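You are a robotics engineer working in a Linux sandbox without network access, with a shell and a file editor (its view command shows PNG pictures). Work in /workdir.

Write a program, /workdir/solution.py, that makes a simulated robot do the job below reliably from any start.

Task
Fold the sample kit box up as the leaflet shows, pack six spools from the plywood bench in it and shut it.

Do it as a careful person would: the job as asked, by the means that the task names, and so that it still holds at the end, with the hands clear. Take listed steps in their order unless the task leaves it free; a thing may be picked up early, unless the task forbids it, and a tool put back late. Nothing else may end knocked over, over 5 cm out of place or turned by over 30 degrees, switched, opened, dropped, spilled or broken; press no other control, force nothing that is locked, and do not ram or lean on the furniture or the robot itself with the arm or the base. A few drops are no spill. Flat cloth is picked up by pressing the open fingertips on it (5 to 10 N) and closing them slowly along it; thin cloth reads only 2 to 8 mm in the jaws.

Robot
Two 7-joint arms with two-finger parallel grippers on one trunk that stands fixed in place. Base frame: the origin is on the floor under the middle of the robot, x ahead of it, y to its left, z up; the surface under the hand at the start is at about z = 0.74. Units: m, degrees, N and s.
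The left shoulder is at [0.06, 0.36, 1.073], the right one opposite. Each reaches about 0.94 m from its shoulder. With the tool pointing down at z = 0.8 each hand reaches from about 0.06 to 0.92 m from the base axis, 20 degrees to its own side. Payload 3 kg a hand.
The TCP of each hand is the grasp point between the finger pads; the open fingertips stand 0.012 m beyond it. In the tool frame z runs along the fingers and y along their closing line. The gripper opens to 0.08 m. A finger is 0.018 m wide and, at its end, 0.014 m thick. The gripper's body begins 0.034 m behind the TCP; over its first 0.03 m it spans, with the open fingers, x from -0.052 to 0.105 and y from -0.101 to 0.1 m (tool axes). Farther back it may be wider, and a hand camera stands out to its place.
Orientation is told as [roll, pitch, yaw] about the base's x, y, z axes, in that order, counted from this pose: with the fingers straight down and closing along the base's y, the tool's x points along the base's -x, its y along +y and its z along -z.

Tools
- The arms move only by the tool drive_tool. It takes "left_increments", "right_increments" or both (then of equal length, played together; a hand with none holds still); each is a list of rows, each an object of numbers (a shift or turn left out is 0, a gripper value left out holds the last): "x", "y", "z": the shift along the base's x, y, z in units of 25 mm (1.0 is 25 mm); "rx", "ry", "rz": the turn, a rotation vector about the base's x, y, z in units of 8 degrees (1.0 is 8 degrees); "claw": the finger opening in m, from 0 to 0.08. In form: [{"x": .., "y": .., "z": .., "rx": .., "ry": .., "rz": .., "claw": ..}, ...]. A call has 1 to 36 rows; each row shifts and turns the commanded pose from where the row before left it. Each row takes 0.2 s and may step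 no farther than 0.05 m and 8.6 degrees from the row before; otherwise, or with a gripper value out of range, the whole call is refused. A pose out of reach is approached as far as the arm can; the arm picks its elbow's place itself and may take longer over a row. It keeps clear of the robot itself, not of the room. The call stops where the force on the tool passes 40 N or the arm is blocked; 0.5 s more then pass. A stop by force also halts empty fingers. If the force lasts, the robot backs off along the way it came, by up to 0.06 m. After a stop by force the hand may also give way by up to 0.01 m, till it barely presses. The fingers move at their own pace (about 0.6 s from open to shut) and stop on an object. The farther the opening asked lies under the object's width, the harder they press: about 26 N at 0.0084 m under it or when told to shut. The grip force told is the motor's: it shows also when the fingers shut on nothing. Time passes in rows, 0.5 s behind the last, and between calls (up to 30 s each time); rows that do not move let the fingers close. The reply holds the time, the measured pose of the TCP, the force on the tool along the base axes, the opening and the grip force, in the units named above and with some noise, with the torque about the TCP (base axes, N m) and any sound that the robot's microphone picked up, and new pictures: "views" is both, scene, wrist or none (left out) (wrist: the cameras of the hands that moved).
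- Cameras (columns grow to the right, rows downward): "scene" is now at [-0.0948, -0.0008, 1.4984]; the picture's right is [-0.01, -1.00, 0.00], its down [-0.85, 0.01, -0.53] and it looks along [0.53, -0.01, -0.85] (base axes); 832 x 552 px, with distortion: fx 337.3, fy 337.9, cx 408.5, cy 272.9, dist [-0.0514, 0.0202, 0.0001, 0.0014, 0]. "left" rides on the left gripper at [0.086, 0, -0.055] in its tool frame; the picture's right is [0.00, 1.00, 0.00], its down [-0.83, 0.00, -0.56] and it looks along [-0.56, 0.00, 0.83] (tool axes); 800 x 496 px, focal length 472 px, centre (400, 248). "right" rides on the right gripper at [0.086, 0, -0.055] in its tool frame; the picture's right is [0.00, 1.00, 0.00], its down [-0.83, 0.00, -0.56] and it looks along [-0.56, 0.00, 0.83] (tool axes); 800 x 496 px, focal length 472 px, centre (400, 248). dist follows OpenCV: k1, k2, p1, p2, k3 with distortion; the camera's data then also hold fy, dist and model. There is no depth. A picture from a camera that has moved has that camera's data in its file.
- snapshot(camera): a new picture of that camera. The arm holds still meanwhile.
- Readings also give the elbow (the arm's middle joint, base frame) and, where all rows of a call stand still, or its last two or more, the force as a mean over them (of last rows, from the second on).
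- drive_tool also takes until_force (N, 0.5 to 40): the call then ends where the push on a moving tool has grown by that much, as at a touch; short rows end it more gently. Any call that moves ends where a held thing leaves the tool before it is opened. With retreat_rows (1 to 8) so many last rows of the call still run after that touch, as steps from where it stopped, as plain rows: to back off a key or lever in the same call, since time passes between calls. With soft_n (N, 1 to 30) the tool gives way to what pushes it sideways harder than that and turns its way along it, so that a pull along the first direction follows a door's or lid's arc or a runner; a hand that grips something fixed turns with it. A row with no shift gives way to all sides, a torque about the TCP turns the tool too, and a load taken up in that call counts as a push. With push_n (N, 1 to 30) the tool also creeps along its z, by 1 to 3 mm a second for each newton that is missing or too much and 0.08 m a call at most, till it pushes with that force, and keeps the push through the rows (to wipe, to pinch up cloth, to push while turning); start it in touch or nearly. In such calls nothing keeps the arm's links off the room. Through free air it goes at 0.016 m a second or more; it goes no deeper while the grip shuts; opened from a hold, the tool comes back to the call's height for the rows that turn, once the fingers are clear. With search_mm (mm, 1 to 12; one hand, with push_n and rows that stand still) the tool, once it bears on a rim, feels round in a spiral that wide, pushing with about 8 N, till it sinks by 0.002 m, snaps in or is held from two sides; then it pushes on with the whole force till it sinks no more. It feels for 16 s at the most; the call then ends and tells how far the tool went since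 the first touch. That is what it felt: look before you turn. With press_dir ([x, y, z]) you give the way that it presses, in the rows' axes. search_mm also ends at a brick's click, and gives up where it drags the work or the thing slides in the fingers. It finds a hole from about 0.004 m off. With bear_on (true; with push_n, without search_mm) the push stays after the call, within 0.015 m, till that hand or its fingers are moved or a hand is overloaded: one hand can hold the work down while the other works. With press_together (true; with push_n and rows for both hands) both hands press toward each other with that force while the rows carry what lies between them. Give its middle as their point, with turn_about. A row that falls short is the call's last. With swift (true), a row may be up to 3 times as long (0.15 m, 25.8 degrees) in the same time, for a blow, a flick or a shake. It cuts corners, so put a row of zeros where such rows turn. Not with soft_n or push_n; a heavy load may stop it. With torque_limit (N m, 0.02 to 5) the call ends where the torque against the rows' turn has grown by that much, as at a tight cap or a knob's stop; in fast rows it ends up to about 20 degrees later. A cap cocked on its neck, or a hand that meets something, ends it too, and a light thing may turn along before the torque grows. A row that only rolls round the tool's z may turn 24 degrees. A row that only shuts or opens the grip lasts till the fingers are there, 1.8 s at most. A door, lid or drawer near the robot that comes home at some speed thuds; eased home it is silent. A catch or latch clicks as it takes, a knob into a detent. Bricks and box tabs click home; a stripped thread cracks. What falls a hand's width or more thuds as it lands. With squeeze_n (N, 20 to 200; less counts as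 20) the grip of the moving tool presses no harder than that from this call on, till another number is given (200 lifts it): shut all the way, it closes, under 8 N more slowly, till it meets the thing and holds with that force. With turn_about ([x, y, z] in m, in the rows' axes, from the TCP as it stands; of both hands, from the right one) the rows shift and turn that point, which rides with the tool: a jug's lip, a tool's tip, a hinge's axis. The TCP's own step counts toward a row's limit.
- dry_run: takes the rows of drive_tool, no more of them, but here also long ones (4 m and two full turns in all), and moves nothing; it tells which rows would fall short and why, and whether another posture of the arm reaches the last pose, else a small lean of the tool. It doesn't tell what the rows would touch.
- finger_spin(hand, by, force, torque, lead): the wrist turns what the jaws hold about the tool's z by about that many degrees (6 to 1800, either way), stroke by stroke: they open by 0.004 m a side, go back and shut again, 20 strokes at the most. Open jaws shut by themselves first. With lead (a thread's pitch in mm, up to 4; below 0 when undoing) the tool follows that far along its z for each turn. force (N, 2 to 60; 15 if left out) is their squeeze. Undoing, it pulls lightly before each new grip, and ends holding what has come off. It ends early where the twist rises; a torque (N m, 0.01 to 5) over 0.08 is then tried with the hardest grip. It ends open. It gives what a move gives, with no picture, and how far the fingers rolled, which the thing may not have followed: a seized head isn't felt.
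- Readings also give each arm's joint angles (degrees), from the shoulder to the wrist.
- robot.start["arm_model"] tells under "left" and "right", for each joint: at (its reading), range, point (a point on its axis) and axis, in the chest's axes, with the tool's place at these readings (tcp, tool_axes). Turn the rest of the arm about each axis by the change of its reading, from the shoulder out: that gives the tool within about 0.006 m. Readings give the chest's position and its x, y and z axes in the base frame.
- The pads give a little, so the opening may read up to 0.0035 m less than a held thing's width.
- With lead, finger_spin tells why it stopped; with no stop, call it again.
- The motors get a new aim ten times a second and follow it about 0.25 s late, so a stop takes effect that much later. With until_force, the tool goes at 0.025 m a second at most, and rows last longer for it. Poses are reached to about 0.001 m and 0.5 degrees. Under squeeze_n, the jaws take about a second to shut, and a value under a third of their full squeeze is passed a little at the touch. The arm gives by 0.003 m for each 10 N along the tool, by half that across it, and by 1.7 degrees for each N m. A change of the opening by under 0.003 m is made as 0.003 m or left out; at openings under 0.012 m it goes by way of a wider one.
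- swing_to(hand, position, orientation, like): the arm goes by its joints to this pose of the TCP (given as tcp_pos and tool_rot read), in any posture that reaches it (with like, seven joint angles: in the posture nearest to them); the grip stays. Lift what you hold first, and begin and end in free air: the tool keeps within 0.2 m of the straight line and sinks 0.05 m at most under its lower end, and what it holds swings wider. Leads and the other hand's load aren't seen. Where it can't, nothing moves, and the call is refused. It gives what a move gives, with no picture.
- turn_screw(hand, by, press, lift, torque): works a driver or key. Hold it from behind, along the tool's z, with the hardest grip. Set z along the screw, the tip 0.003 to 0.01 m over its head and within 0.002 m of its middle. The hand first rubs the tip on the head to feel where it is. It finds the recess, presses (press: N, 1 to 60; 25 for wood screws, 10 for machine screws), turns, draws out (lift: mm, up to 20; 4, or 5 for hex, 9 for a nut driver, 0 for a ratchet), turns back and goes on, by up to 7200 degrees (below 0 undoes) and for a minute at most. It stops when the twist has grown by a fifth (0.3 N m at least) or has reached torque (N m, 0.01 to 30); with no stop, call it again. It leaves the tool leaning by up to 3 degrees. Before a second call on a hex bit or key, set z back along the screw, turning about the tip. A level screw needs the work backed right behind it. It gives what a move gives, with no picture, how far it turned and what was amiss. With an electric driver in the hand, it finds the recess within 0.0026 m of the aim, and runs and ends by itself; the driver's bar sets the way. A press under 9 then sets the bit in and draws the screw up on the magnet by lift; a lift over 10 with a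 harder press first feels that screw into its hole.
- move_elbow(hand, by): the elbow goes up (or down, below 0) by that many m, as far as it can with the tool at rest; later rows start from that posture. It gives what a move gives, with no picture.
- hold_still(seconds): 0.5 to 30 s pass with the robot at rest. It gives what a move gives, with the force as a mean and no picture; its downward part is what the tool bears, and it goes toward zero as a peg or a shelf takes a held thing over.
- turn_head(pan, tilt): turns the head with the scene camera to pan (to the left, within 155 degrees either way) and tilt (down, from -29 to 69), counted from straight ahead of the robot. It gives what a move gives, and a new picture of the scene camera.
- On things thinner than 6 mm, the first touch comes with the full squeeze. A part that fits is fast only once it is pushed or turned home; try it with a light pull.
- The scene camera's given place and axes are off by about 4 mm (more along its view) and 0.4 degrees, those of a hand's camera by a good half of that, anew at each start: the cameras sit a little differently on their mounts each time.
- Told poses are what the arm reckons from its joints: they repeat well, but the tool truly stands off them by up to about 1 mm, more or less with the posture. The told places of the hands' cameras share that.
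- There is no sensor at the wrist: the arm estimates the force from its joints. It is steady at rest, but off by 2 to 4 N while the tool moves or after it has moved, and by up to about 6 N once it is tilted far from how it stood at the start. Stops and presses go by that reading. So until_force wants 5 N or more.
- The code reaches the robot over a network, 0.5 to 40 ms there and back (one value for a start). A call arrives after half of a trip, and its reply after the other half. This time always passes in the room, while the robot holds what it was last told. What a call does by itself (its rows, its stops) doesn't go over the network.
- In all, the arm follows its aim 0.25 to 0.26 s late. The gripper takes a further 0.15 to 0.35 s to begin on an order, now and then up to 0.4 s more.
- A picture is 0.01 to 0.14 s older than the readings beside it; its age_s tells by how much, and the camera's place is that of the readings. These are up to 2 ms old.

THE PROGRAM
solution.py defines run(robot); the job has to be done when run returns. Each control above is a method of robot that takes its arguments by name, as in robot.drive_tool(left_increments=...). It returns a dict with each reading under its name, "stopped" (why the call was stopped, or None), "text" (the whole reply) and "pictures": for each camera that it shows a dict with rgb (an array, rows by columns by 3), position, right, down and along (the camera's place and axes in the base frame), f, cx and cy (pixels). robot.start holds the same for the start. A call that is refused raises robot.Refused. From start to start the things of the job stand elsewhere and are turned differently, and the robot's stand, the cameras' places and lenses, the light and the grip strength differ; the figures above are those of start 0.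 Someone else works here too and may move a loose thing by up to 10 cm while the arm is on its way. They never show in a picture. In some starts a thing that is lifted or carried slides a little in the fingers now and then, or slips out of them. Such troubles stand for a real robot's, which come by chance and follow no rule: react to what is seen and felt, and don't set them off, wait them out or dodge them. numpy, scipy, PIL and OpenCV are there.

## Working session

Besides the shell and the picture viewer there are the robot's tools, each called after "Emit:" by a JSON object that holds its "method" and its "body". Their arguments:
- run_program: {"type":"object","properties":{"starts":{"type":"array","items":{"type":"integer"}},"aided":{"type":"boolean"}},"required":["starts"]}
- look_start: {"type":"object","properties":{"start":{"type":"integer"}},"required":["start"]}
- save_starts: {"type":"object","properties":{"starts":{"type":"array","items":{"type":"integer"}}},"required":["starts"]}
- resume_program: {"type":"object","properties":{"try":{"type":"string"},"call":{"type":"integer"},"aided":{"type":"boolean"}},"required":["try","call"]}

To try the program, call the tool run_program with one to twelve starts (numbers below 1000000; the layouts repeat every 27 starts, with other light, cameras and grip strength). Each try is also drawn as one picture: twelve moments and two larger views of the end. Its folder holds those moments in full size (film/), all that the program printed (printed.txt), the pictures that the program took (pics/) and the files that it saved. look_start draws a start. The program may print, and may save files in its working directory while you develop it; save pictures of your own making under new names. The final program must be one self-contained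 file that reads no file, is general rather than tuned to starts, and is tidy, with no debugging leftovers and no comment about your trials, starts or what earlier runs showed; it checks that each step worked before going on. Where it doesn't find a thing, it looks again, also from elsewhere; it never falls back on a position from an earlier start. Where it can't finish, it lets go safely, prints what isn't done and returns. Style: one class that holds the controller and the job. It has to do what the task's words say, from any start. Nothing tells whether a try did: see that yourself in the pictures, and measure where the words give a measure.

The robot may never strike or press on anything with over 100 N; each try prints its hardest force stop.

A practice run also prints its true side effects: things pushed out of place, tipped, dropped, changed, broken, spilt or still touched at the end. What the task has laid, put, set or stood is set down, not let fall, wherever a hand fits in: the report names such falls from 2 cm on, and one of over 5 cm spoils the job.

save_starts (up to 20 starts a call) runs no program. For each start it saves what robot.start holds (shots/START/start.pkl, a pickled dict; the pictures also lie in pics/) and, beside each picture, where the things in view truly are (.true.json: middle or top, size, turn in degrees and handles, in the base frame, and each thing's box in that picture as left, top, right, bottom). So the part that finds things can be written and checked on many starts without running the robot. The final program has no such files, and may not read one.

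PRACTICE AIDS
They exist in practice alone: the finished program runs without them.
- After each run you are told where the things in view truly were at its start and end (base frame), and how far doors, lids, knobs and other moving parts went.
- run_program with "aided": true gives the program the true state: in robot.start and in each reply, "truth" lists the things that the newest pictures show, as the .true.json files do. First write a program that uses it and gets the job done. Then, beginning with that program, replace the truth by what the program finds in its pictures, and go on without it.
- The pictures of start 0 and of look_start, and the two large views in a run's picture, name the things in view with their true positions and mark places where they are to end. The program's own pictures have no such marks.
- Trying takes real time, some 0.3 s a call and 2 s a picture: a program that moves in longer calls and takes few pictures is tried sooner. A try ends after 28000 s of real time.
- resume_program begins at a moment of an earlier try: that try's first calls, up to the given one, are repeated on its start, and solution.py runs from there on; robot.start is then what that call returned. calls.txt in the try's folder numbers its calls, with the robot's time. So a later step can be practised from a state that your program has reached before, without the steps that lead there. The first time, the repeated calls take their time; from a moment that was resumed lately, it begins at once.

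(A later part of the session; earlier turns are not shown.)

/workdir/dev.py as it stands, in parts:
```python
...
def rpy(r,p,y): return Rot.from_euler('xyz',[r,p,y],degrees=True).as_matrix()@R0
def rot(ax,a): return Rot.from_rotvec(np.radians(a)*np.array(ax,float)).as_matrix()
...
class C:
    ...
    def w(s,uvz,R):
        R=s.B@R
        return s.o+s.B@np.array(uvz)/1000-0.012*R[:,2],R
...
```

```bash
cd /workdir && ls && cat dev.py && cat steps.py && cat e.py
```

```text
dev.py
e.py
lib.py
pics
runs
shots
sim.py
solution.py
start0
steps.py
t1.py
tmp
import numpy as np, os, sys, json
from scipy.spatial.transform import Rotation as Rot
np.set_printoptions(suppress=True,linewidth=200)
R0=np.diag([-1.,1,-1])
def rpy(r,p,y): return Rot.from_euler('xyz',[r,p,y],degrees=True).as_matrix()@R0
def rot(ax,a): return Rot.from_rotvec(np.radians(a)*np.array(ax,float)).as_matrix()
X,Y,Z=np.eye(3)
def AB(n): return n if ' ' not in n and n!='lid' else {'lid':'LID','lid flap':'FLAP','wall top':'TOP','inner wall':'IN','front wall':'FW','back wall':'BW'}.get(n,''.join(w[0] for w in n.split()))
class C:
    def __init__(s,robot,o=(0.395,-0.0222),yaw=5.8):
        s.r=robot; s.last=robot.start
        s.cmd={h:s.pose(h) for h in ('left','right')}
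        s.o=np.array([o[0],o[1],0.74]); s.B=rot(Z,yaw)
    def pose(s,h):
        return np.array(s.last[h+'_tcp_pos']), rpy(*s.last[h+'_tool_rot'])
    def tip(s,h):
        p,R=s.pose(h); return np.round(1000*s.B.T@(p+0.012*R[:,2]-s.o),1)
    def w(s,uvz,R):
        R=s.B@R
        return s.o+s.B@np.array(uvz)/1000-0.012*R[:,2],R
    def go(s,left=None,right=None,step=0.03,turn=7,hold=0,**k):
        # each: list of (uvz_mm of the tip, R in box frame, claw)
        P={h:p for h,p in (('left',left),('right',right)) if p}
        rows={h:[] for h in P}
        for i in range(max(map(len,P.values()))):
            D={}
            for h,p in P.items():
                q=p[min(i,len(p)-1)]; t,R=s.w(q[0],q[1]); p0,Ra=s.cmd[h]
                D[h]=(t-p0,Rot.from_matrix(R@Ra.T).as_rotvec(degrees=True),q[2] if len(q)>2 else None); s.cmd[h]=(t,R)
            n=int(max(max(1,np.ceil(np.linalg.norm(d)/step),np.ceil(np.linalg.norm(w)/turn)) for d,w,_ in D.values()))
            for h,(d,w,c) in D.items():
                row=dict(zip(['x','y','z','rx','ry','rz'],map(float,list(d/n/0.025)+list(w/n/8))))
                if c is not None: row['claw']=c/1000
                rows[h]+=[row]*n
        for h in rows: rows[h]+=[{}]*hold
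        N=len(next(iter(rows.values())))
        for a in range(0,N,36):
            kk=dict(k)
            if a+36<N: kk.pop('views',None)
            s.last=s.r.drive_tool(**{h+'_increments':r[a:a+36] for h,r in rows.items()},**kk)
            if s.last['stopped']:
                print('STOP',s.last['stopped'])
                for h in P: s.cmd[h]=s.pose(h)
                break
        s.rep(P)
        return s.last
    def rep(s,hs=('left','right')):
        L=s.last
        extra=[l for l in L['text'].split('\n') if not l.startswith(('t:','left_','right_','chest','head','left joints','right joints','stops so far','stopped in'))]
        print('t%.1f'%L['t'],*['%s tip%s F%s o%.1f'%(h[0],s.tip(h),np.round(s.B.T@L[h+'_wrist_force'],1),L[h+'_opening']*1000) for h in hs],*extra)
        if L.get('pictures'): s.truth()
    def sync(s):
        T={x['name']:x for x in s.last.get('truth') or []}
        b=T.get('sample kit box')
        if not b: print('no box seen'); return
        a=b['yaw']+90
        if 'pivot' in T.get('sample kit box left side',{}) and 'sample kit box right side' in T:
            P=[(n,np.array(T['sample kit box '+n]['pivot'][:2]),np.array(q)/1000) for n,q in (('left side',(0,94)),('right side',(0,-94)),('front wall',(-71.5,0)),('back wall',(71.5,0))) if 'sample kit box '+n in T]
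            p=np.array([x[1] for x in P]); q=np.array([x[2] for x in P]); p=p-p.mean(0); q=q-q.mean(0)
            a=(a+np.degrees(np.arctan2((q[:,0]*p[:,1]-q[:,1]*p[:,0]).sum(),(p*q).sum())))/2
        s.o=np.array([*b['centre'][:2],0.74]); s.B=rot(Z,a)
    def truth(s):
        T=s.last.get('truth') or []
        if isinstance(T,dict): T=T.get('things',T)
        out=[]
        for x in T:
            if 'now' in x and abs(x['now'])<0.5: continue
            if 'now' in x: out.append('%s=%.1f'%(AB(x['name'][15:]),x['now']))
            elif x['name']=='sample kit box': out.append('BOX %s %s t%s'%(x['centre'],x['yaw'],x['tilt']))
        print('   ',', '.join(sorted(out)))
    def snap(s,c):
        s.last={**s.last,**s.r.snapshot(camera=c)}; s.truth()
    def wait(s,t):
        while t>0: s.last=s.r.hold_still(seconds=min(t,30)); t-=30
def hand(yaw,lean=0,axis=X): return rot(axis,lean)@rpy(0,0,yaw)
OTHER={'left':'right','right':'left'}; SG={'left':1,'right':-1}
def sd(a): return np.sin(np.radians(a))
def cd(a): return np.cos(np.radians(a))
def at(off,p,R):
    "tip centre such that the tool-frame offset (mm from the tip centre) lies at p"
    return np.array(p,float)-R@np.array(off,float)
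def corner(R,d,gap=0):
    "offset of the square finger edge that faces direction d"
    return (0,np.sign(R[:,1]@d)*(14+gap/2),0)
def mv(c,h,path,**k): return c.go(**{h:path},**k)
def hold(c,h,u,v,R,claw=0,depth=8):
    mv(c,h,[((u,v,65),R,claw),((u,v,7),R,claw)],step=0.02)
    mv(c,h,[((u,v,2.7),R,claw)],step=0.001)
    mv(c,h,[((u,v,2.7-depth),R,claw)],step=0.002)
def side(c,h,u0=0):
    g=SG[h]; o=OTHER[h]; R=hand(0); H=hand(90*g)
    c.go(**{h:[((u0,g*160,70),R,0)],o:[((0,-g*55,65),H,50)]})
    hold(c,o,0,-g*55,H,50)
    mv(c,h,[((u0,g*156,4),R,0)],step=0.02); mv(c,h,[((u0,g*156,-1.5),R,0)],step=0.001,hold=1)
    z0=c.tip(h)[2]
    mv(c,h,[((u0,g*156,z0+0.3),R,0),((u0,g*148.5,z0+0.3),R,0)],step=0.002,hold=1)
    e=abs(c.tip(h)[1])-14
    def P(a,r,Rr,off=1.35,dz=0): return (at(corner(Rr,-g*Y),(u0,g*(e-43.4+r*cd(a)+off*sd(a)),z0+1.35+r*sd(a)-off*cd(a)+dz),Rr),Rr,0)
    mv(c,h,[P(a,41.4,R,1.2) for a in range(4,37,4)],step=0.004,views='wrist')
    mv(c,h,[P(24,45,R),P(12,46,R),P(3,46,R)],step=0.01,views='wrist')
    path=[P(a,42.4,R,dz=-np.interp(a,(12,50,80),(7,5,9))) for a in range(12,81,6)]
    for a in (90,100,110,120,128,133):
        path.append(P(a,32,hand(0,-g*np.interp(a,(80,120),(0,18)))))
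    mv(c,h,path,step=0.006,views='wrist'); c.wait(7)
    mv(c,h,[path[-3],path[-5],((u0,g*135,40),R,0),((u0,g*150,75),R,0)],step=0.02,views='wrist')
def ear(c,h,d,end=148):
    g=SG[h]; r=40 if d>0 else 45; z=26
    def P(a,claw,dv=0,dz=0):
        return (np.array([d*(68.3+r*cd(a)),g*(94+dv-r*sd(a)),z+dz]),hand(-g*(a if d>0 else 180-a)),claw)
    mv(c,h,[P(0,30,4,45),P(0,30,4)])
    mv(c,h,[P(0,14,2),P(0,0)],hold=3)
    mv(c,h,[P(a,0) for a in np.linspace(0,end,20)[1:]],turn=8.5,views='wrist'); c.wait(5)
    mv(c,h,[P(a,0) for a in np.linspace(end,96,8)[1:]]+[P(96,16)],turn=8.5,hold=2)
    mv(c,h,[P(96,16,0,45)],views='wrist')
def release(c,h,up=70):
    p,R=c.cmd[h]; R=c.B.T@R; t=c.tip(h)
    mv(c,h,[((t[0],t[1],t[2]+3),R),((t[0],t[1],up),R)],step=0.02)
def front(c,h):
    g=SG[h]; o=OTHER[h]; R=hand(-90*g); H=hand(180); v=g*36
    c.go(**{h:[((-150,g*100,80),R,0),((-190,v,70),R,0)],o:[((100,-g*80,80),hand(g*135),50),((50,-g*28,70),H,50)]})
    hold(c,o,50,-g*28,H,50,10)
    mv(c,h,[((-184,v,4),R,0)],step=0.02); mv(c,h,[((-184,v,-1.5),R,0)],step=0.001,hold=1)
    z0=c.tip(h)[2]
    mv(c,h,[((-184,v,z0+0.3),R,0),((-174.5,v,z0+0.3),R,0)],step=0.002,hold=1)
    e=c.tip(h)[0]+14
    def Q(u,z,gap=0): return (at(corner(R,X,gap),(u,v,z),R),R,gap)
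    # a chain bent evenly: front wall a, the two top creases b each
    def chain(a,b,r,off=0):
        p=np.array([e+91.7,1.35])
        for L,t in ((43.2,a),(6.5,a+b),(r,a+2*b)): p=p+L*np.array([-cd(t),sd(t)])
        return p+off*np.array([-sd(t),-cd(t)])
    mv(c,h,[Q(*chain(a,a*0.4,39.5,1.2)) for a in range(2,19,2)],step=0.005,views='both')
    mv(c,h,[Q(*chain(a,a*0.4,46,1.2)) for a in (14,8,2)],step=0.02,views='both')
    mv(c,h,[Q(*(chain(a,min(a*0.4,16),40,1.35)-[0,np.interp(a,(8,40,60),(8,6,9))])) for a in range(8,61,4)],step=0.008,views='both')
    p=chain(66,16,30,1.35)
    mv(c,h,[Q(*p,gap) for gap in range(8,81,8)])
    mv(c,h,[Q(*chain(a,b,r,1.35),80) for a,b,r in ((75,17,30),(85,18,30),(90,20,30),(90,25,30),(90,30,30),(90,35,30),(90,40,30),(90,44,30))],step=0.005,views='both')
    release(c,o); mv(c,o,[((80,-g*150,100),H,50)])
    mv(c,h,[Q(*chain(90,b,r,1.35),gap) for b,r,gap in ((44,32,72),(45,34,64),(46,36,56),(47,38,48),(48,38,40))],step=0.005,views='both')
    def S(b,r,back):
        p=chain(90,b,r,1.35); gap=p[0]-(e+91.7-1.35-back)
        return (np.array([p[0]-gap/2,v,p[1]]),R,max(gap,0))
    mv(c,h,[S(50,24,10),S(55,25,8),S(60,26,4),S(65,27,1)],step=0.004,views='wrist')
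    mv(c,h,[S(b,28,0) for b in range(68,91,3)],step=0.004,views='wrist')
    p=S(90,28,0)[0]
    mv(c,h,[(p,R,0)],hold=5,views='wrist'); c.wait(5)
    mv(c,h,[(p,R,30)],hold=4); mv(c,h,[(p+[0,0,60],R,30)],views='wrist')
def tray(c,snap):
    side(c,'left'); c.go(left=[((0,150,75),hand(-90),50)]); release(c,'right'); c.go(right=[((0,-160,75),hand(0),0)]); snap()
    side(c,'right'); release(c,'left'); c.go(left=[((172,68,70),hand(-90),50)]); snap(); hold(c,'left',172,68,hand(-90),50,6)
    ear(c,'right',1); ear(c,'right',-1)
    release(c,'left'); c.go(left=[((120,160,70),hand(-90),0),((100,160,70),hand(0),0)],right=[((40,-100,70),hand(90),50),((172,-68,70),hand(90),50)]); snap(); hold(c,'right',172,-68,hand(90),50,6)
    ear(c,'left',1); ear(c,'left',-1); release(c,'right'); snap()
def run(robot):
    c=C(robot)
    def snap(): c.snap('scene'); c.sync()
    c.go(left=[((0,200,150),hand(0),0)],right=[((0,-200,150),hand(90),0)])
    tray(c,snap); front(c,'left'); c.go(left=[((0,150,150),hand(-90),0)],views='both')
```

```bash
cd /workdir && ls runs && cat runs/010_start0/printed.txt | head -120 && head -30 runs/010_start0/calls.txt
```

```text
002_start1
003_start0
004_start0
005_start0
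006_start0
007_start0
008_start0
009_start0
010_start0
t3.4 l tip[ -0.2 199.5 150.3] F[1.6 1.1 0.2] o0.0 r tip[   0.6 -200.   150.7] F[-0.8 -0.1 -0.7] o0.0
t5.1 l tip[ -0.3 159.5  69.9] F[-0.5  0.8  1. ] o0.0 r tip[  0.3 -54.9  65.9] F[-0.3 -1.6 -0.1] o50.6
t6.4 r tip[  0.9 -54.9   7.1] F[0.2 0.4 0.2] o50.6
t7.9 r tip[  1.3 -55.3   3.1] F[0.  0.4 0.9] o50.6
t9.4 r tip[  1.4 -55.3   2.8] F[-5.6 -4.  22.6] o50.6
t10.7 l tip[  0.2 156.4   4.1] F[0.5 1.2 1.1] o0.0
STOP stopped in row 7 (left hand): the force on the tool passed its limit at 40 N (the readings are from after the stop); the commanded pose is now the measured one
t12.5 l tip[ -0.2 155.6   0.6] F[ 1.3  1.7 -0.2] o9.9
t14.2 l tip[  0.2 148.4   0.6] F[ 1.8  2.1 -0.4] o0.0
t16.5 l tip[ -0.1 142.4  23.5] F[ 2.1 10.5 -1.6] o0.0
    BOX [0.396, -0.027, 0.747] -84.0 t3, BW=0.9, ls=13.8, rs=3.2
t17.6 l tip[  0.5 151.    2.2] F[1.8 0.1 1.2] o0.0
    BOX [0.396, -0.027, 0.741] -84.0 t0, rs=1.1
t22.0 l tip[ 0.5 83.2 21.7] F[2.7 2.1 2. ] o0.0
    BOX [0.396, -0.027, 0.741] -84.0 t0, rs=1.1
t31.4 l tip[ -0.2 150.4  74.6] F[1.2 0.9 0.1] o0.0
    BOX [0.396, -0.027, 0.741] -84.0 t0, rs=1.1
t34.5 l tip[ -0.1 150.2  74. ] F[1.2 0.8 0. ] o50.2
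t36.0 r tip[  3.6 -55.8  78.2] F[ 0.1 -0.  -2. ] o50.6
t39.2 r tip[   2.4 -159.5   83. ] F[-0.6  0.1 -0.7] o0.0
    BOX [0.396, -0.027, 0.741] -84.0 t0, rs=1.1
t40.5 l tip[ 0.5 55.2 64.6] F[1.2 2.9 1.5] o50.2 r tip[   1.8 -159.8   78.1] F[-0.2 -1.2 -0.1] o0.0
t41.8 l tip[-0.3 55.4  6.4] F[0.5 1.7 0.6] o50.2
t43.3 l tip[ 0.1 55.5  3.3] F[0.4 2.3 3.7] o50.2
t44.8 l tip[ 0.1 55.5  3.1] F[-3.9  8.4 25.1] o50.2
t46.1 r tip[   0.7 -155.7   12. ] F[-0.8 -0.1  0. ] o0.0
t48.0 r tip[   1.3 -156.1    6.6] F[ 0.   1.1 -0.2] o0.0
t50.6 r tip[   1.2 -148.3   15. ] F[-0.5 -0.1 -1.5] o0.0
t52.9 r tip[   1.7 -138.4   39.6] F[ 0.4 -0.6 -0.7] o0.0
    BOX [0.397, -0.028, 0.741] -84.0 t0, rs=1.1
t54.0 r tip[   1.9 -150.9   17.9] F[ 0.3  1.2 -0.8] o0.0
    BOX [0.397, -0.028, 0.741] -84.0 t0, rs=1.1
t58.4 r tip[  2.2 -83.8  36.5] F[-0.5  0.3  0.6] o0.0
    BOX [0.397, -0.028, 0.741] -84.0 t0, rs=1.1
t67.8 r tip[   1.2 -149.9   83. ] F[-0.6  0.4 -0.4] o0.0
    BOX [0.397, -0.028, 0.741] -84.0 t0, rs=1.1
t69.3 l tip[ 1.3 54.8 69.5] F[1.4 0.5 0.3] o50.2
t71.0 l tip[171.7  68.3  68.8] F[0.2 0.4 0.8] o50.2
    BOX [0.397, -0.028, 0.741] -84.0 t0, rs=1.1
t72.4 l tip[172.7  68.9   6.6] F[0.2 1.3 1.8] o50.2
t73.9 l tip[173.   68.5   3.3] F[-0.2  1.8  5.6] o49.9
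t75.2 l tip[173.   68.5   3.2] F[-2.6  4.4 17.5] o49.9
t77.1 r tip[109.9 -97.4  34.6] F[-0.4  1.2 -0.5] o30.1
t78.6 r tip[110.1 -93.9  34.2] F[0.  1.  0.1] o0.0
t82.9 r tip[ 35.5 -72.6  34. ] F[ 0.6 -1.3 -0.3] o0.0
    BOX [0.397, -0.028, 0.742] -84.0 t0, rs=1.1
t91.3 r tip[ 65.6 -54.3  34.3] F[-1.  -0.3 -0.9] o16.0
t92.2 r tip[ 65.6 -54.4  78.9] F[-1.   0.1 -0.6] o16.0
    BOX [0.397, -0.028, 0.742] -84.0 t0, rs=1.0
t95.6 r tip[-111.8  -98.4   34.8] F[-0.9 -0.2  1. ] o30.1
t97.2 r tip[-111.7  -94.4   34.5] F[-0.6 -0.8 -0.7] o0.0
t101.5 r tip[-28.  -70.7  34.7] F[-0.2  1.3 -0.7] o0.0
    BOX [0.397, -0.028, 0.742] -84.0 t0, rs=1.0
t109.9 r tip[-61.7 -49.9  34.8] F[-0.2 -0.5 -0.1] o16.0
t110.8 r tip[-62.6 -50.2  78.8] F[-0.4  0.3 -0.5] o16.0
    BOX [0.397, -0.028, 0.742] -84.0 t0, rs=1.0
t112.3 l tip[173.3  69.2  68.6] F[ 0.9  1.8 -0.1] o50.2
t116.2 l tip[100.3 159.5  69.1] F[1.2 2.4 0.5] o0.0 r tip[173.6 -68.8  77.5] F[0.4 0.7 0. ] o49.9
    BOX [0.397, -0.028, 0.742] -84.0 t0
t117.6 r tip[173.5 -67.9  15.5] F[-1.1  0.4  0. ] o49.9
t119.1 r tip[173.5 -68.3  10.5] F[-1.5 -0.1  0.2] o49.9
t120.4 r tip[173.7 -68.3   5.2] F[-0.2 -0.3 -0.2] o49.9
t121.9 l tip[107.8  97.9  25. ] F[0.8 1.4 1.1] o30.1
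t123.4 l tip[108.8  93.7  25. ] F[1.3 2.2 1.2] o0.0
t125.9 l tip[81.3 56.1 24.9] F[1.  0.7 0.7] o0.0 left hand out of reach, approached as far as the arm can: row 10 (row 10: the arm would meet the other arm; short by 0.004 m and 6.0 degrees)
    BOX [0.397, -0.028, 0.742] -84.0 t0
t132.2 l tip[81.3 56.1 24.9] F[0.9 0.7 0.8] o0.0 left hand out of reach, approached as far as the arm can: row 1 (row 1: the arm would meet the other arm; short by 0.005 m and 7.0 degrees)
t133.4 l tip[81.2 56.  53.4] F[0.8 1.5 0.4] o16.0 left hand out of reach, approached as far as the arm can: row 2 (row 2: the arm would meet the other arm; short by 0.017 m and 0.0 degrees)
    BOX [0.397, -0.028, 0.742] -84.0 t0
t137.1 l tip[-96.5  99.4   8.5] F[2.3 1.4 1. ] o30.1
t138.6 l tip[-96.6  95.8   8.2] F[1.  2.  1.4] o0.0
t142.9 l tip[-13.   72.4   8.3] F[ 0.1  1.2 -0.4] o0.0
    BOX [0.397, -0.028, 0.742] -84.0 t0
t151.2 l tip[-46.8  51.1   8.2] F[-0.1  1.8  0.9] o16.0
t152.1 l tip[-46.9  51.2  53. ] F[1.2 1.2 0. ] o16.0
    BOX [0.397, -0.028, 0.742] -84.0 t0
t153.8 r tip[174.9 -68.8  78.6] F[-0.9 -0.2 -0.6] o49.9
    BOX [0.397, -0.028, 0.742] -84.0 t0
t157.1 l tip[-173.2   37.7   52.1] F[ 2.3  1.6 -0.8] o0.0 r tip[ 51.4 -28.2  77.8] F[-0.1 -0.5  0.3] o49.9
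t158.4 r tip[ 51.4 -28.7  15.3] F[-0.  -0.4 -0.8] o49.9
t159.9 r tip[ 51.6 -28.4  10.9] F[-0.8  0.2 -0.4] o49.9
t161.6 r tip[ 52. -28.   3.] F[-2.3 -1.3  4. ] o49.9
STOP stopped in row 4 (left hand): the force on the tool passed its limit at 40 N (the readings are from after the stop); the commanded pose is now the measured one
t163.0 l tip[-167.9   38.2    3.3] F[0.8 1.  3.5] o0.0
t167.1 l tip[-180.9   36.5    2.9] F[ 7.2  5.1 16.2] o0.6
t169.4 l tip[-173.9   36.4    3.2] F[0.3 1.3 3.4] o0.0
t171.7 l tip[-162.1   36.8   36.8] F[-0.7  2.4 -0.7] o0.0
    BOX [0.391, -0.04, 0.741] -87.0 t0, rs=1.0
t172.8 l tip[-176.6   36.2    4.1] F[0.9 1.7 1.2] o0.0
    BOX [0.391, -0.04, 0.741] -87.0 t0, rs=1.0
t177.6 l tip[-122.3   36.6   70.2] F[0.2 1.3 0.6] o0.0 left hand out of reach, approached as far as the arm can: row 21 (row 21: the arm would meet the other arm; short by 0.006 m and 0.0 degrees)
    BOX [0.391, -0.04, 0.741] -87.0 t0, rs=1.0
t178.8 l tip[-122.3   36.7   70.2] F[0.1 1.2 0.6] o8.0 left hand out of reach, approached as far as the arm can: row 1 (row 1: the arm would meet the other arm; short by 0.004 m and 0.0 degrees)
t180.3 l tip[-122.3   36.7   70.2] F[0.1 1.3 0.6] o79.7 left hand out of reach, approached as far as the arm can: row 1 (row 1: the arm would meet the other arm; short by 0.004 m and 0.0 degrees)
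    BOX [0.391, -0.04, 0.741] -87.0 t0, rs=1.0
t181.8 r tip[ 53.8 -27.7  79.9] F[-0.3  0.4 -1.2] o49.9
t183.3 r tip[  82.2 -149.4  110.4] F[-2.2 -0.1  0. ] o49.9
t185.6 l tip[-94.3  36.4  64.9] F[ 0.2  1.6 -0.5] o39.7
    BOX [0.391, -0.04, 0.741] -87.0 t0, rs=1.0
t187.6 l tip[-90.4  36.   50. ] F[0.7 1.8 1.5] o30.1
    BOX [0.391, -0.04, 0.741] -87.0 t0, rs=1.0
t189.7 l tip[-98.5  36.7  35.3] F[ 1.4  2.9 -0.7] o9.9
    BOX [0.391, -0.04, 0.741] -87.0 t0, rs=1.0
t191.8 l tip[-99.7  36.8  35.5] F[1.6 2.5 0.1] o0.0
    BOX [0.391, -0.04, 0.741] -87.0 t0, rs=1.0
t199.2 l tip[-99.6  36.3  35.6] F[1.7 1.6 1.4] o30.1
t200.3 l tip[-100.1   36.9   95.5] F[1.2 1.1 0.7] o30.1
    BOX [0.391, -0.04, 0.741] -87.0 t0, rs=1.0
t202.1 l tip[-34.9 150.3 168.1] F[ 0.5  0.6 -0.3] o0.0
    BOX [0.391, -0.04, 0.741] -87.0 t0, rs=1.0
1 3.4 s drive_tool
2 5.1 s drive_tool
3 6.4 s drive_tool
4 7.9 s drive_tool
5 9.4 s drive_tool
6 10.7 s drive_tool
7 12.5 s drive_tool
8 14.2 s drive_tool
9 16.5 s drive_tool
10 17.6 s drive_tool
11 22.0 s drive_tool
12 29.5 s hold_still
13 31.4 s drive_tool
14 34.5 s drive_tool
15 36.0 s drive_tool
16 39.2 s drive_tool
17 39.2 s snapshot
18 40.5 s drive_tool
19 41.8 s drive_tool
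20 43.3 s drive_tool
21 44.8 s drive_tool
22 46.1 s drive_tool
23 48.0 s drive_tool
24 50.6 s drive_tool
25 52.9 s drive_tool
26 54.0 s drive_tool
27 58.4 s drive_tool
28 65.9 s hold_still
29 67.8 s drive_tool
30 69.3 s drive_tool
```

View /workdir/start0/pics/000_scene.png

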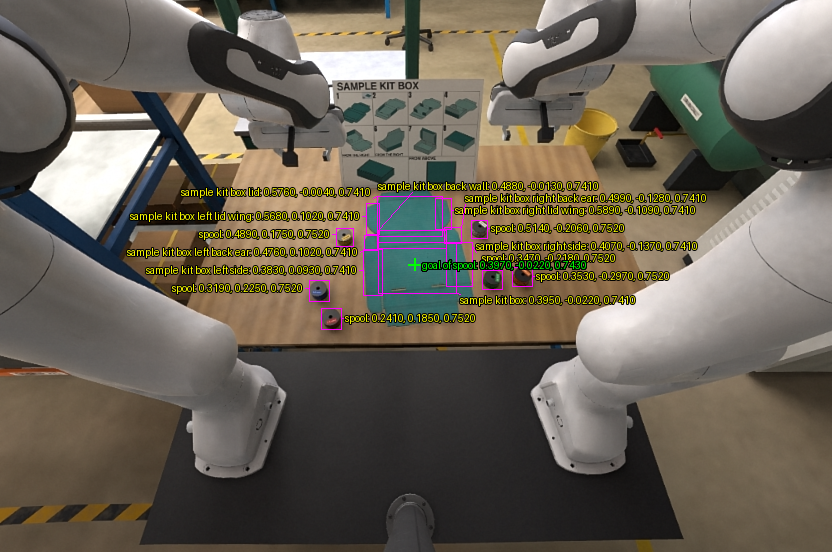

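```bash
cd /workdir
cat > e.py <<'EOF'
import re
def hand(yaw,lean=0,axis=X): return rot(axis,lean)@rpy(0,0,yaw)
def run(robot):
    c=C(robot,o=(0.42,-0.05),yaw=0)
    def row(h,a,b):
        return dict(zip(['x','y','z','rx','ry','rz'],map(float,list((b[0]-a[0])/0.025)+list(Rot.from_matrix(b[1]@a[1].T).as_rotvec(degrees=True)/8))))
    def test(name,yl,yr,p0,d,ll=0,lr=0,first=False):
        L=[c.cmd['left'],c.w((p0[0],max(p0[1],250),200),hand(yl/2)),c.w((p0[0],max(p0[1],250),p0[2]+20),hand(yl,ll))]
        Rr=[c.cmd['right'],c.w((0,-100,200),hand(yr/2)),c.w((0,0,20),hand(yr,lr))]
        for i in range(33):
            L.append(c.w(np.array(p0)+[0,0,20]+np.array(d)*6*i,hand(yl,ll))); Rr.append(Rr[-1])
        try: r=robot.dry_run(left_increments=[row('l',a,b) for a,b in zip(L,L[1:])],right_increments=[row('r',a,b) for a,b in zip(Rr,Rr[1:])])
        except robot.Refused as e: print(name,'refused',e); return
        t=r['text']
        if first: print(t,list(r))
        m=re.search(r'rows? (\d+)',t)
        print(name,yl,yr,ll,lr,'first short at',None if not m else np.array(p0)+np.array(d)*6*(int(m.group(1))-3),'other' in t)
    test('a',0,0,(0,330,0),(0,-1,0),first=True)
    for u in (0,60,110,-60,-110): test('b',-90,90,(u,240,0),(0,-1,0))
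    for u in (0,60,110,-60,-110): test('c',0,90,(u,260,0),(0,-1,0))
    for v in (0,64,120): test('d',0,180,(-230,v,0),(1,0,0))
    for v in (0,64,120): test('e',-90,180,(-250,v,0),(1,0,0))
    for v in (0,64,120): test('f',-180,0,(250,v,0),(-1,0,0))
    test('g',-90,90,(0,240,0),(0,-1,0),lr=15)
    test('g',-90,90,(0,240,0),(0,-1,0),lr=15,ll=-15)
    test('g',0,90,(0,260,0),(0,-1,0),lr=15)
    test('g',0,90,(0,260,20),(0,-1,0),ll=-18)
    test('h',-90,90,(0,240,60),(0,-1,0))
    test('h',0,90,(0,260,60),(0,-1,0))
    test('h',-90,90,(0,240,130),(0,-1,0))
EOF
cat dev.py e.py > solution.py
```

```text
(no output)
```

Emit:
{"method": "run_program", "body": {"starts": [0], "aided": true}}

```text
start 0: the program ran to its end; ended at 0 s after 27 calls; force stops 0; side effects: none; picture: runs/011_start0/film.png
truly, at the start (base frame, m): sample kit box middle [0.395, -0.022, 0.741], turned -84.0 degrees; spool middle [0.489, 0.175, 0.752], turned -54.0 degrees; sample kit box inside top [0.397, -0.022, 0.743], turned -84.0 degrees; spool middle [0.514, -0.206, 0.752], turned 40.0 degrees; spool middle [0.347, -0.218, 0.752], turned -11.0 degrees; spool middle [0.319, 0.225, 0.752], turned -96.0 degrees; spool middle [0.241, 0.185, 0.752], turned -72.0 degrees; spool middle [0.353, -0.297, 0.752], turned 38.0 degrees; sample kit box left lid wing middle [0.568, 0.102, 0.741], turned to 0.0 degrees (shut 90.0, open 0.0); sample kit box left back ear middle [0.476, 0.102, 0.741], turned to 0.0 degrees (shut 90.0, open 0.0); sample kit box right lid wing middle [0.589, -0.109, 0.741], turned to 0.0 degrees (shut 90.0, open 0.0); sample kit box right back ear middle [0.499, -0.128, 0.741], turned to 0.0 degrees (shut 90.0, open 0.0); sample kit box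 left side middle [0.383, 0.093, 0.741], turned to 0.0 degrees (shut 90.0, open 0.0); sample kit box lid middle [0.576, -0.004, 0.741], turned to 0.0 degrees (shut 90.0, open 0.0); sample kit box back wall middle [0.488, -0.013, 0.741], turned to -0.0 degrees (shut 90.0, open 0.0); sample kit box right side middle [0.407, -0.137, 0.741], turned to 0.0 degrees (shut 90.0, open 0.0)
truly, at the end (base frame, m): sample kit box middle [0.395, -0.022, 0.741], turned -84.0 degrees; spool middle [0.489, 0.175, 0.752], turned -54.0 degrees; sample kit box inside top [0.397, -0.022, 0.743], turned -84.0 degrees; spool middle [0.514, -0.206, 0.752], turned 40.0 degrees; spool middle [0.347, -0.218, 0.752], turned -11.0 degrees; spool middle [0.319, 0.225, 0.752], turned -96.0 degrees; spool middle [0.241, 0.185, 0.752], turned -72.0 degrees; spool middle [0.353, -0.297, 0.752], turned 38.0 degrees; sample kit box left lid wing middle [0.568, 0.102, 0.741], turned to 0.0 degrees (shut 90.0, open 0.0); sample kit box left back ear middle [0.476, 0.102, 0.741], turned to 0.0 degrees (shut 90.0, open 0.0); sample kit box right lid wing middle [0.589, -0.109, 0.741], turned to 0.0 degrees (shut 90.0, open 0.0); sample kit box right back ear middle [0.499, -0.128, 0.741], turned to 0.0 degrees (shut 90.0, open 0.0); sample kit box left side middle [0.383, 0.093, 0.741], turned to 0.0 degrees (shut 90.0, open 0.0); sample kit box lid middle [0.576, -0.004, 0.741], turned to 0.0 degrees (shut 90.0, open 0.0); sample kit box right side middle [0.407, -0.137, 0.741], turned to 0.0 degrees (shut 90.0, open 0.0); sample kit box back wall middle [0.488, -0.013, 0.741], turned to -0.0 degrees (shut 90.0, open 0.0)
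truly, parts that move: sample kit box left lid wing turns from 90 (shut) to 0 (open) degrees: 0 at the start, 0 to 0 on the way, 0 at the end; sample kit box left back ear turns from 90 (shut) to 0 (open) degrees: 0 at the start, 0 to 0 on the way, 0 at the end; sample kit box right lid wing turns from 90 (shut) to 0 (open) degrees: 0 at the start, 0 to 0 on the way, 0 at the end; sample kit box right back ear turns from 90 (shut) to 0 (open) degrees: 0 at the start, 0 to 0 on the way, 0 at the end; sample kit box left side turns from 90 (shut) to 0 (open) degrees: 0 at the start, 0 to 0 on the way, 0 at the end; sample kit box lid turns from 90 (shut) to 0 (open) degrees: 0 at the start, 0 to 0 on the way, 0 at the end; sample kit box back wall turns from 90 (shut) to 0 (open) degrees: -0 at the start, -0 to -0 on the way, -0 at the end; sample kit box right side turns from 90 (shut) to 0 (open) degrees: 0 at the start, 0 to 0 on the way, 0 at the end
every row is in reach ['stopped', 'text', 'every row is in reach', 'truth', 'pictures']
a 0 0 0 0 first short at None False
b -90 90 0 0 first short at [ 0 84  0] True
b -90 90 0 0 first short at [60 66  0] True
b -90 90 0 0 first short at None False
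b -90 90 0 0 first short at [-60  66   0] True
b -90 90 0 0 first short at [-110   66    0] True
c 0 90 0 0 first short at [ 0 86  0] True
c 0 90 0 0 first short at None False
c 0 90 0 0 first short at None False
c 0 90 0 0 first short at None False
c 0 90 0 0 first short at [-110   68    0] True
d 0 180 0 0 first short at [-242    0    0] True
d 0 180 0 0 first short at [-242   64    0] True
d 0 180 0 0 first short at [-242  120    0] True
e -90 180 0 0 first short at [-262    0    0] True
e -90 180 0 0 first short at [-262   64    0] True
e -90 180 0 0 first short at [-262  120    0] True
f -180 0 0 0 first short at [178   0   0] True
f -180 0 0 0 first short at [58 64  0] True
f -180 0 0 0 first short at None False
g -90 90 0 15 first short at None False
g -90 90 -15 15 first short at None False
g 0 90 0 15 first short at None False
g 0 90 -18 0 first short at [  0 104  20] True
h -90 90 0 0 first short at [ 0 84 60] True
h 0 90 0 0 first short at [  0 146  60] True
h -90 90 0 0 first short at [  0  96 130] True
```

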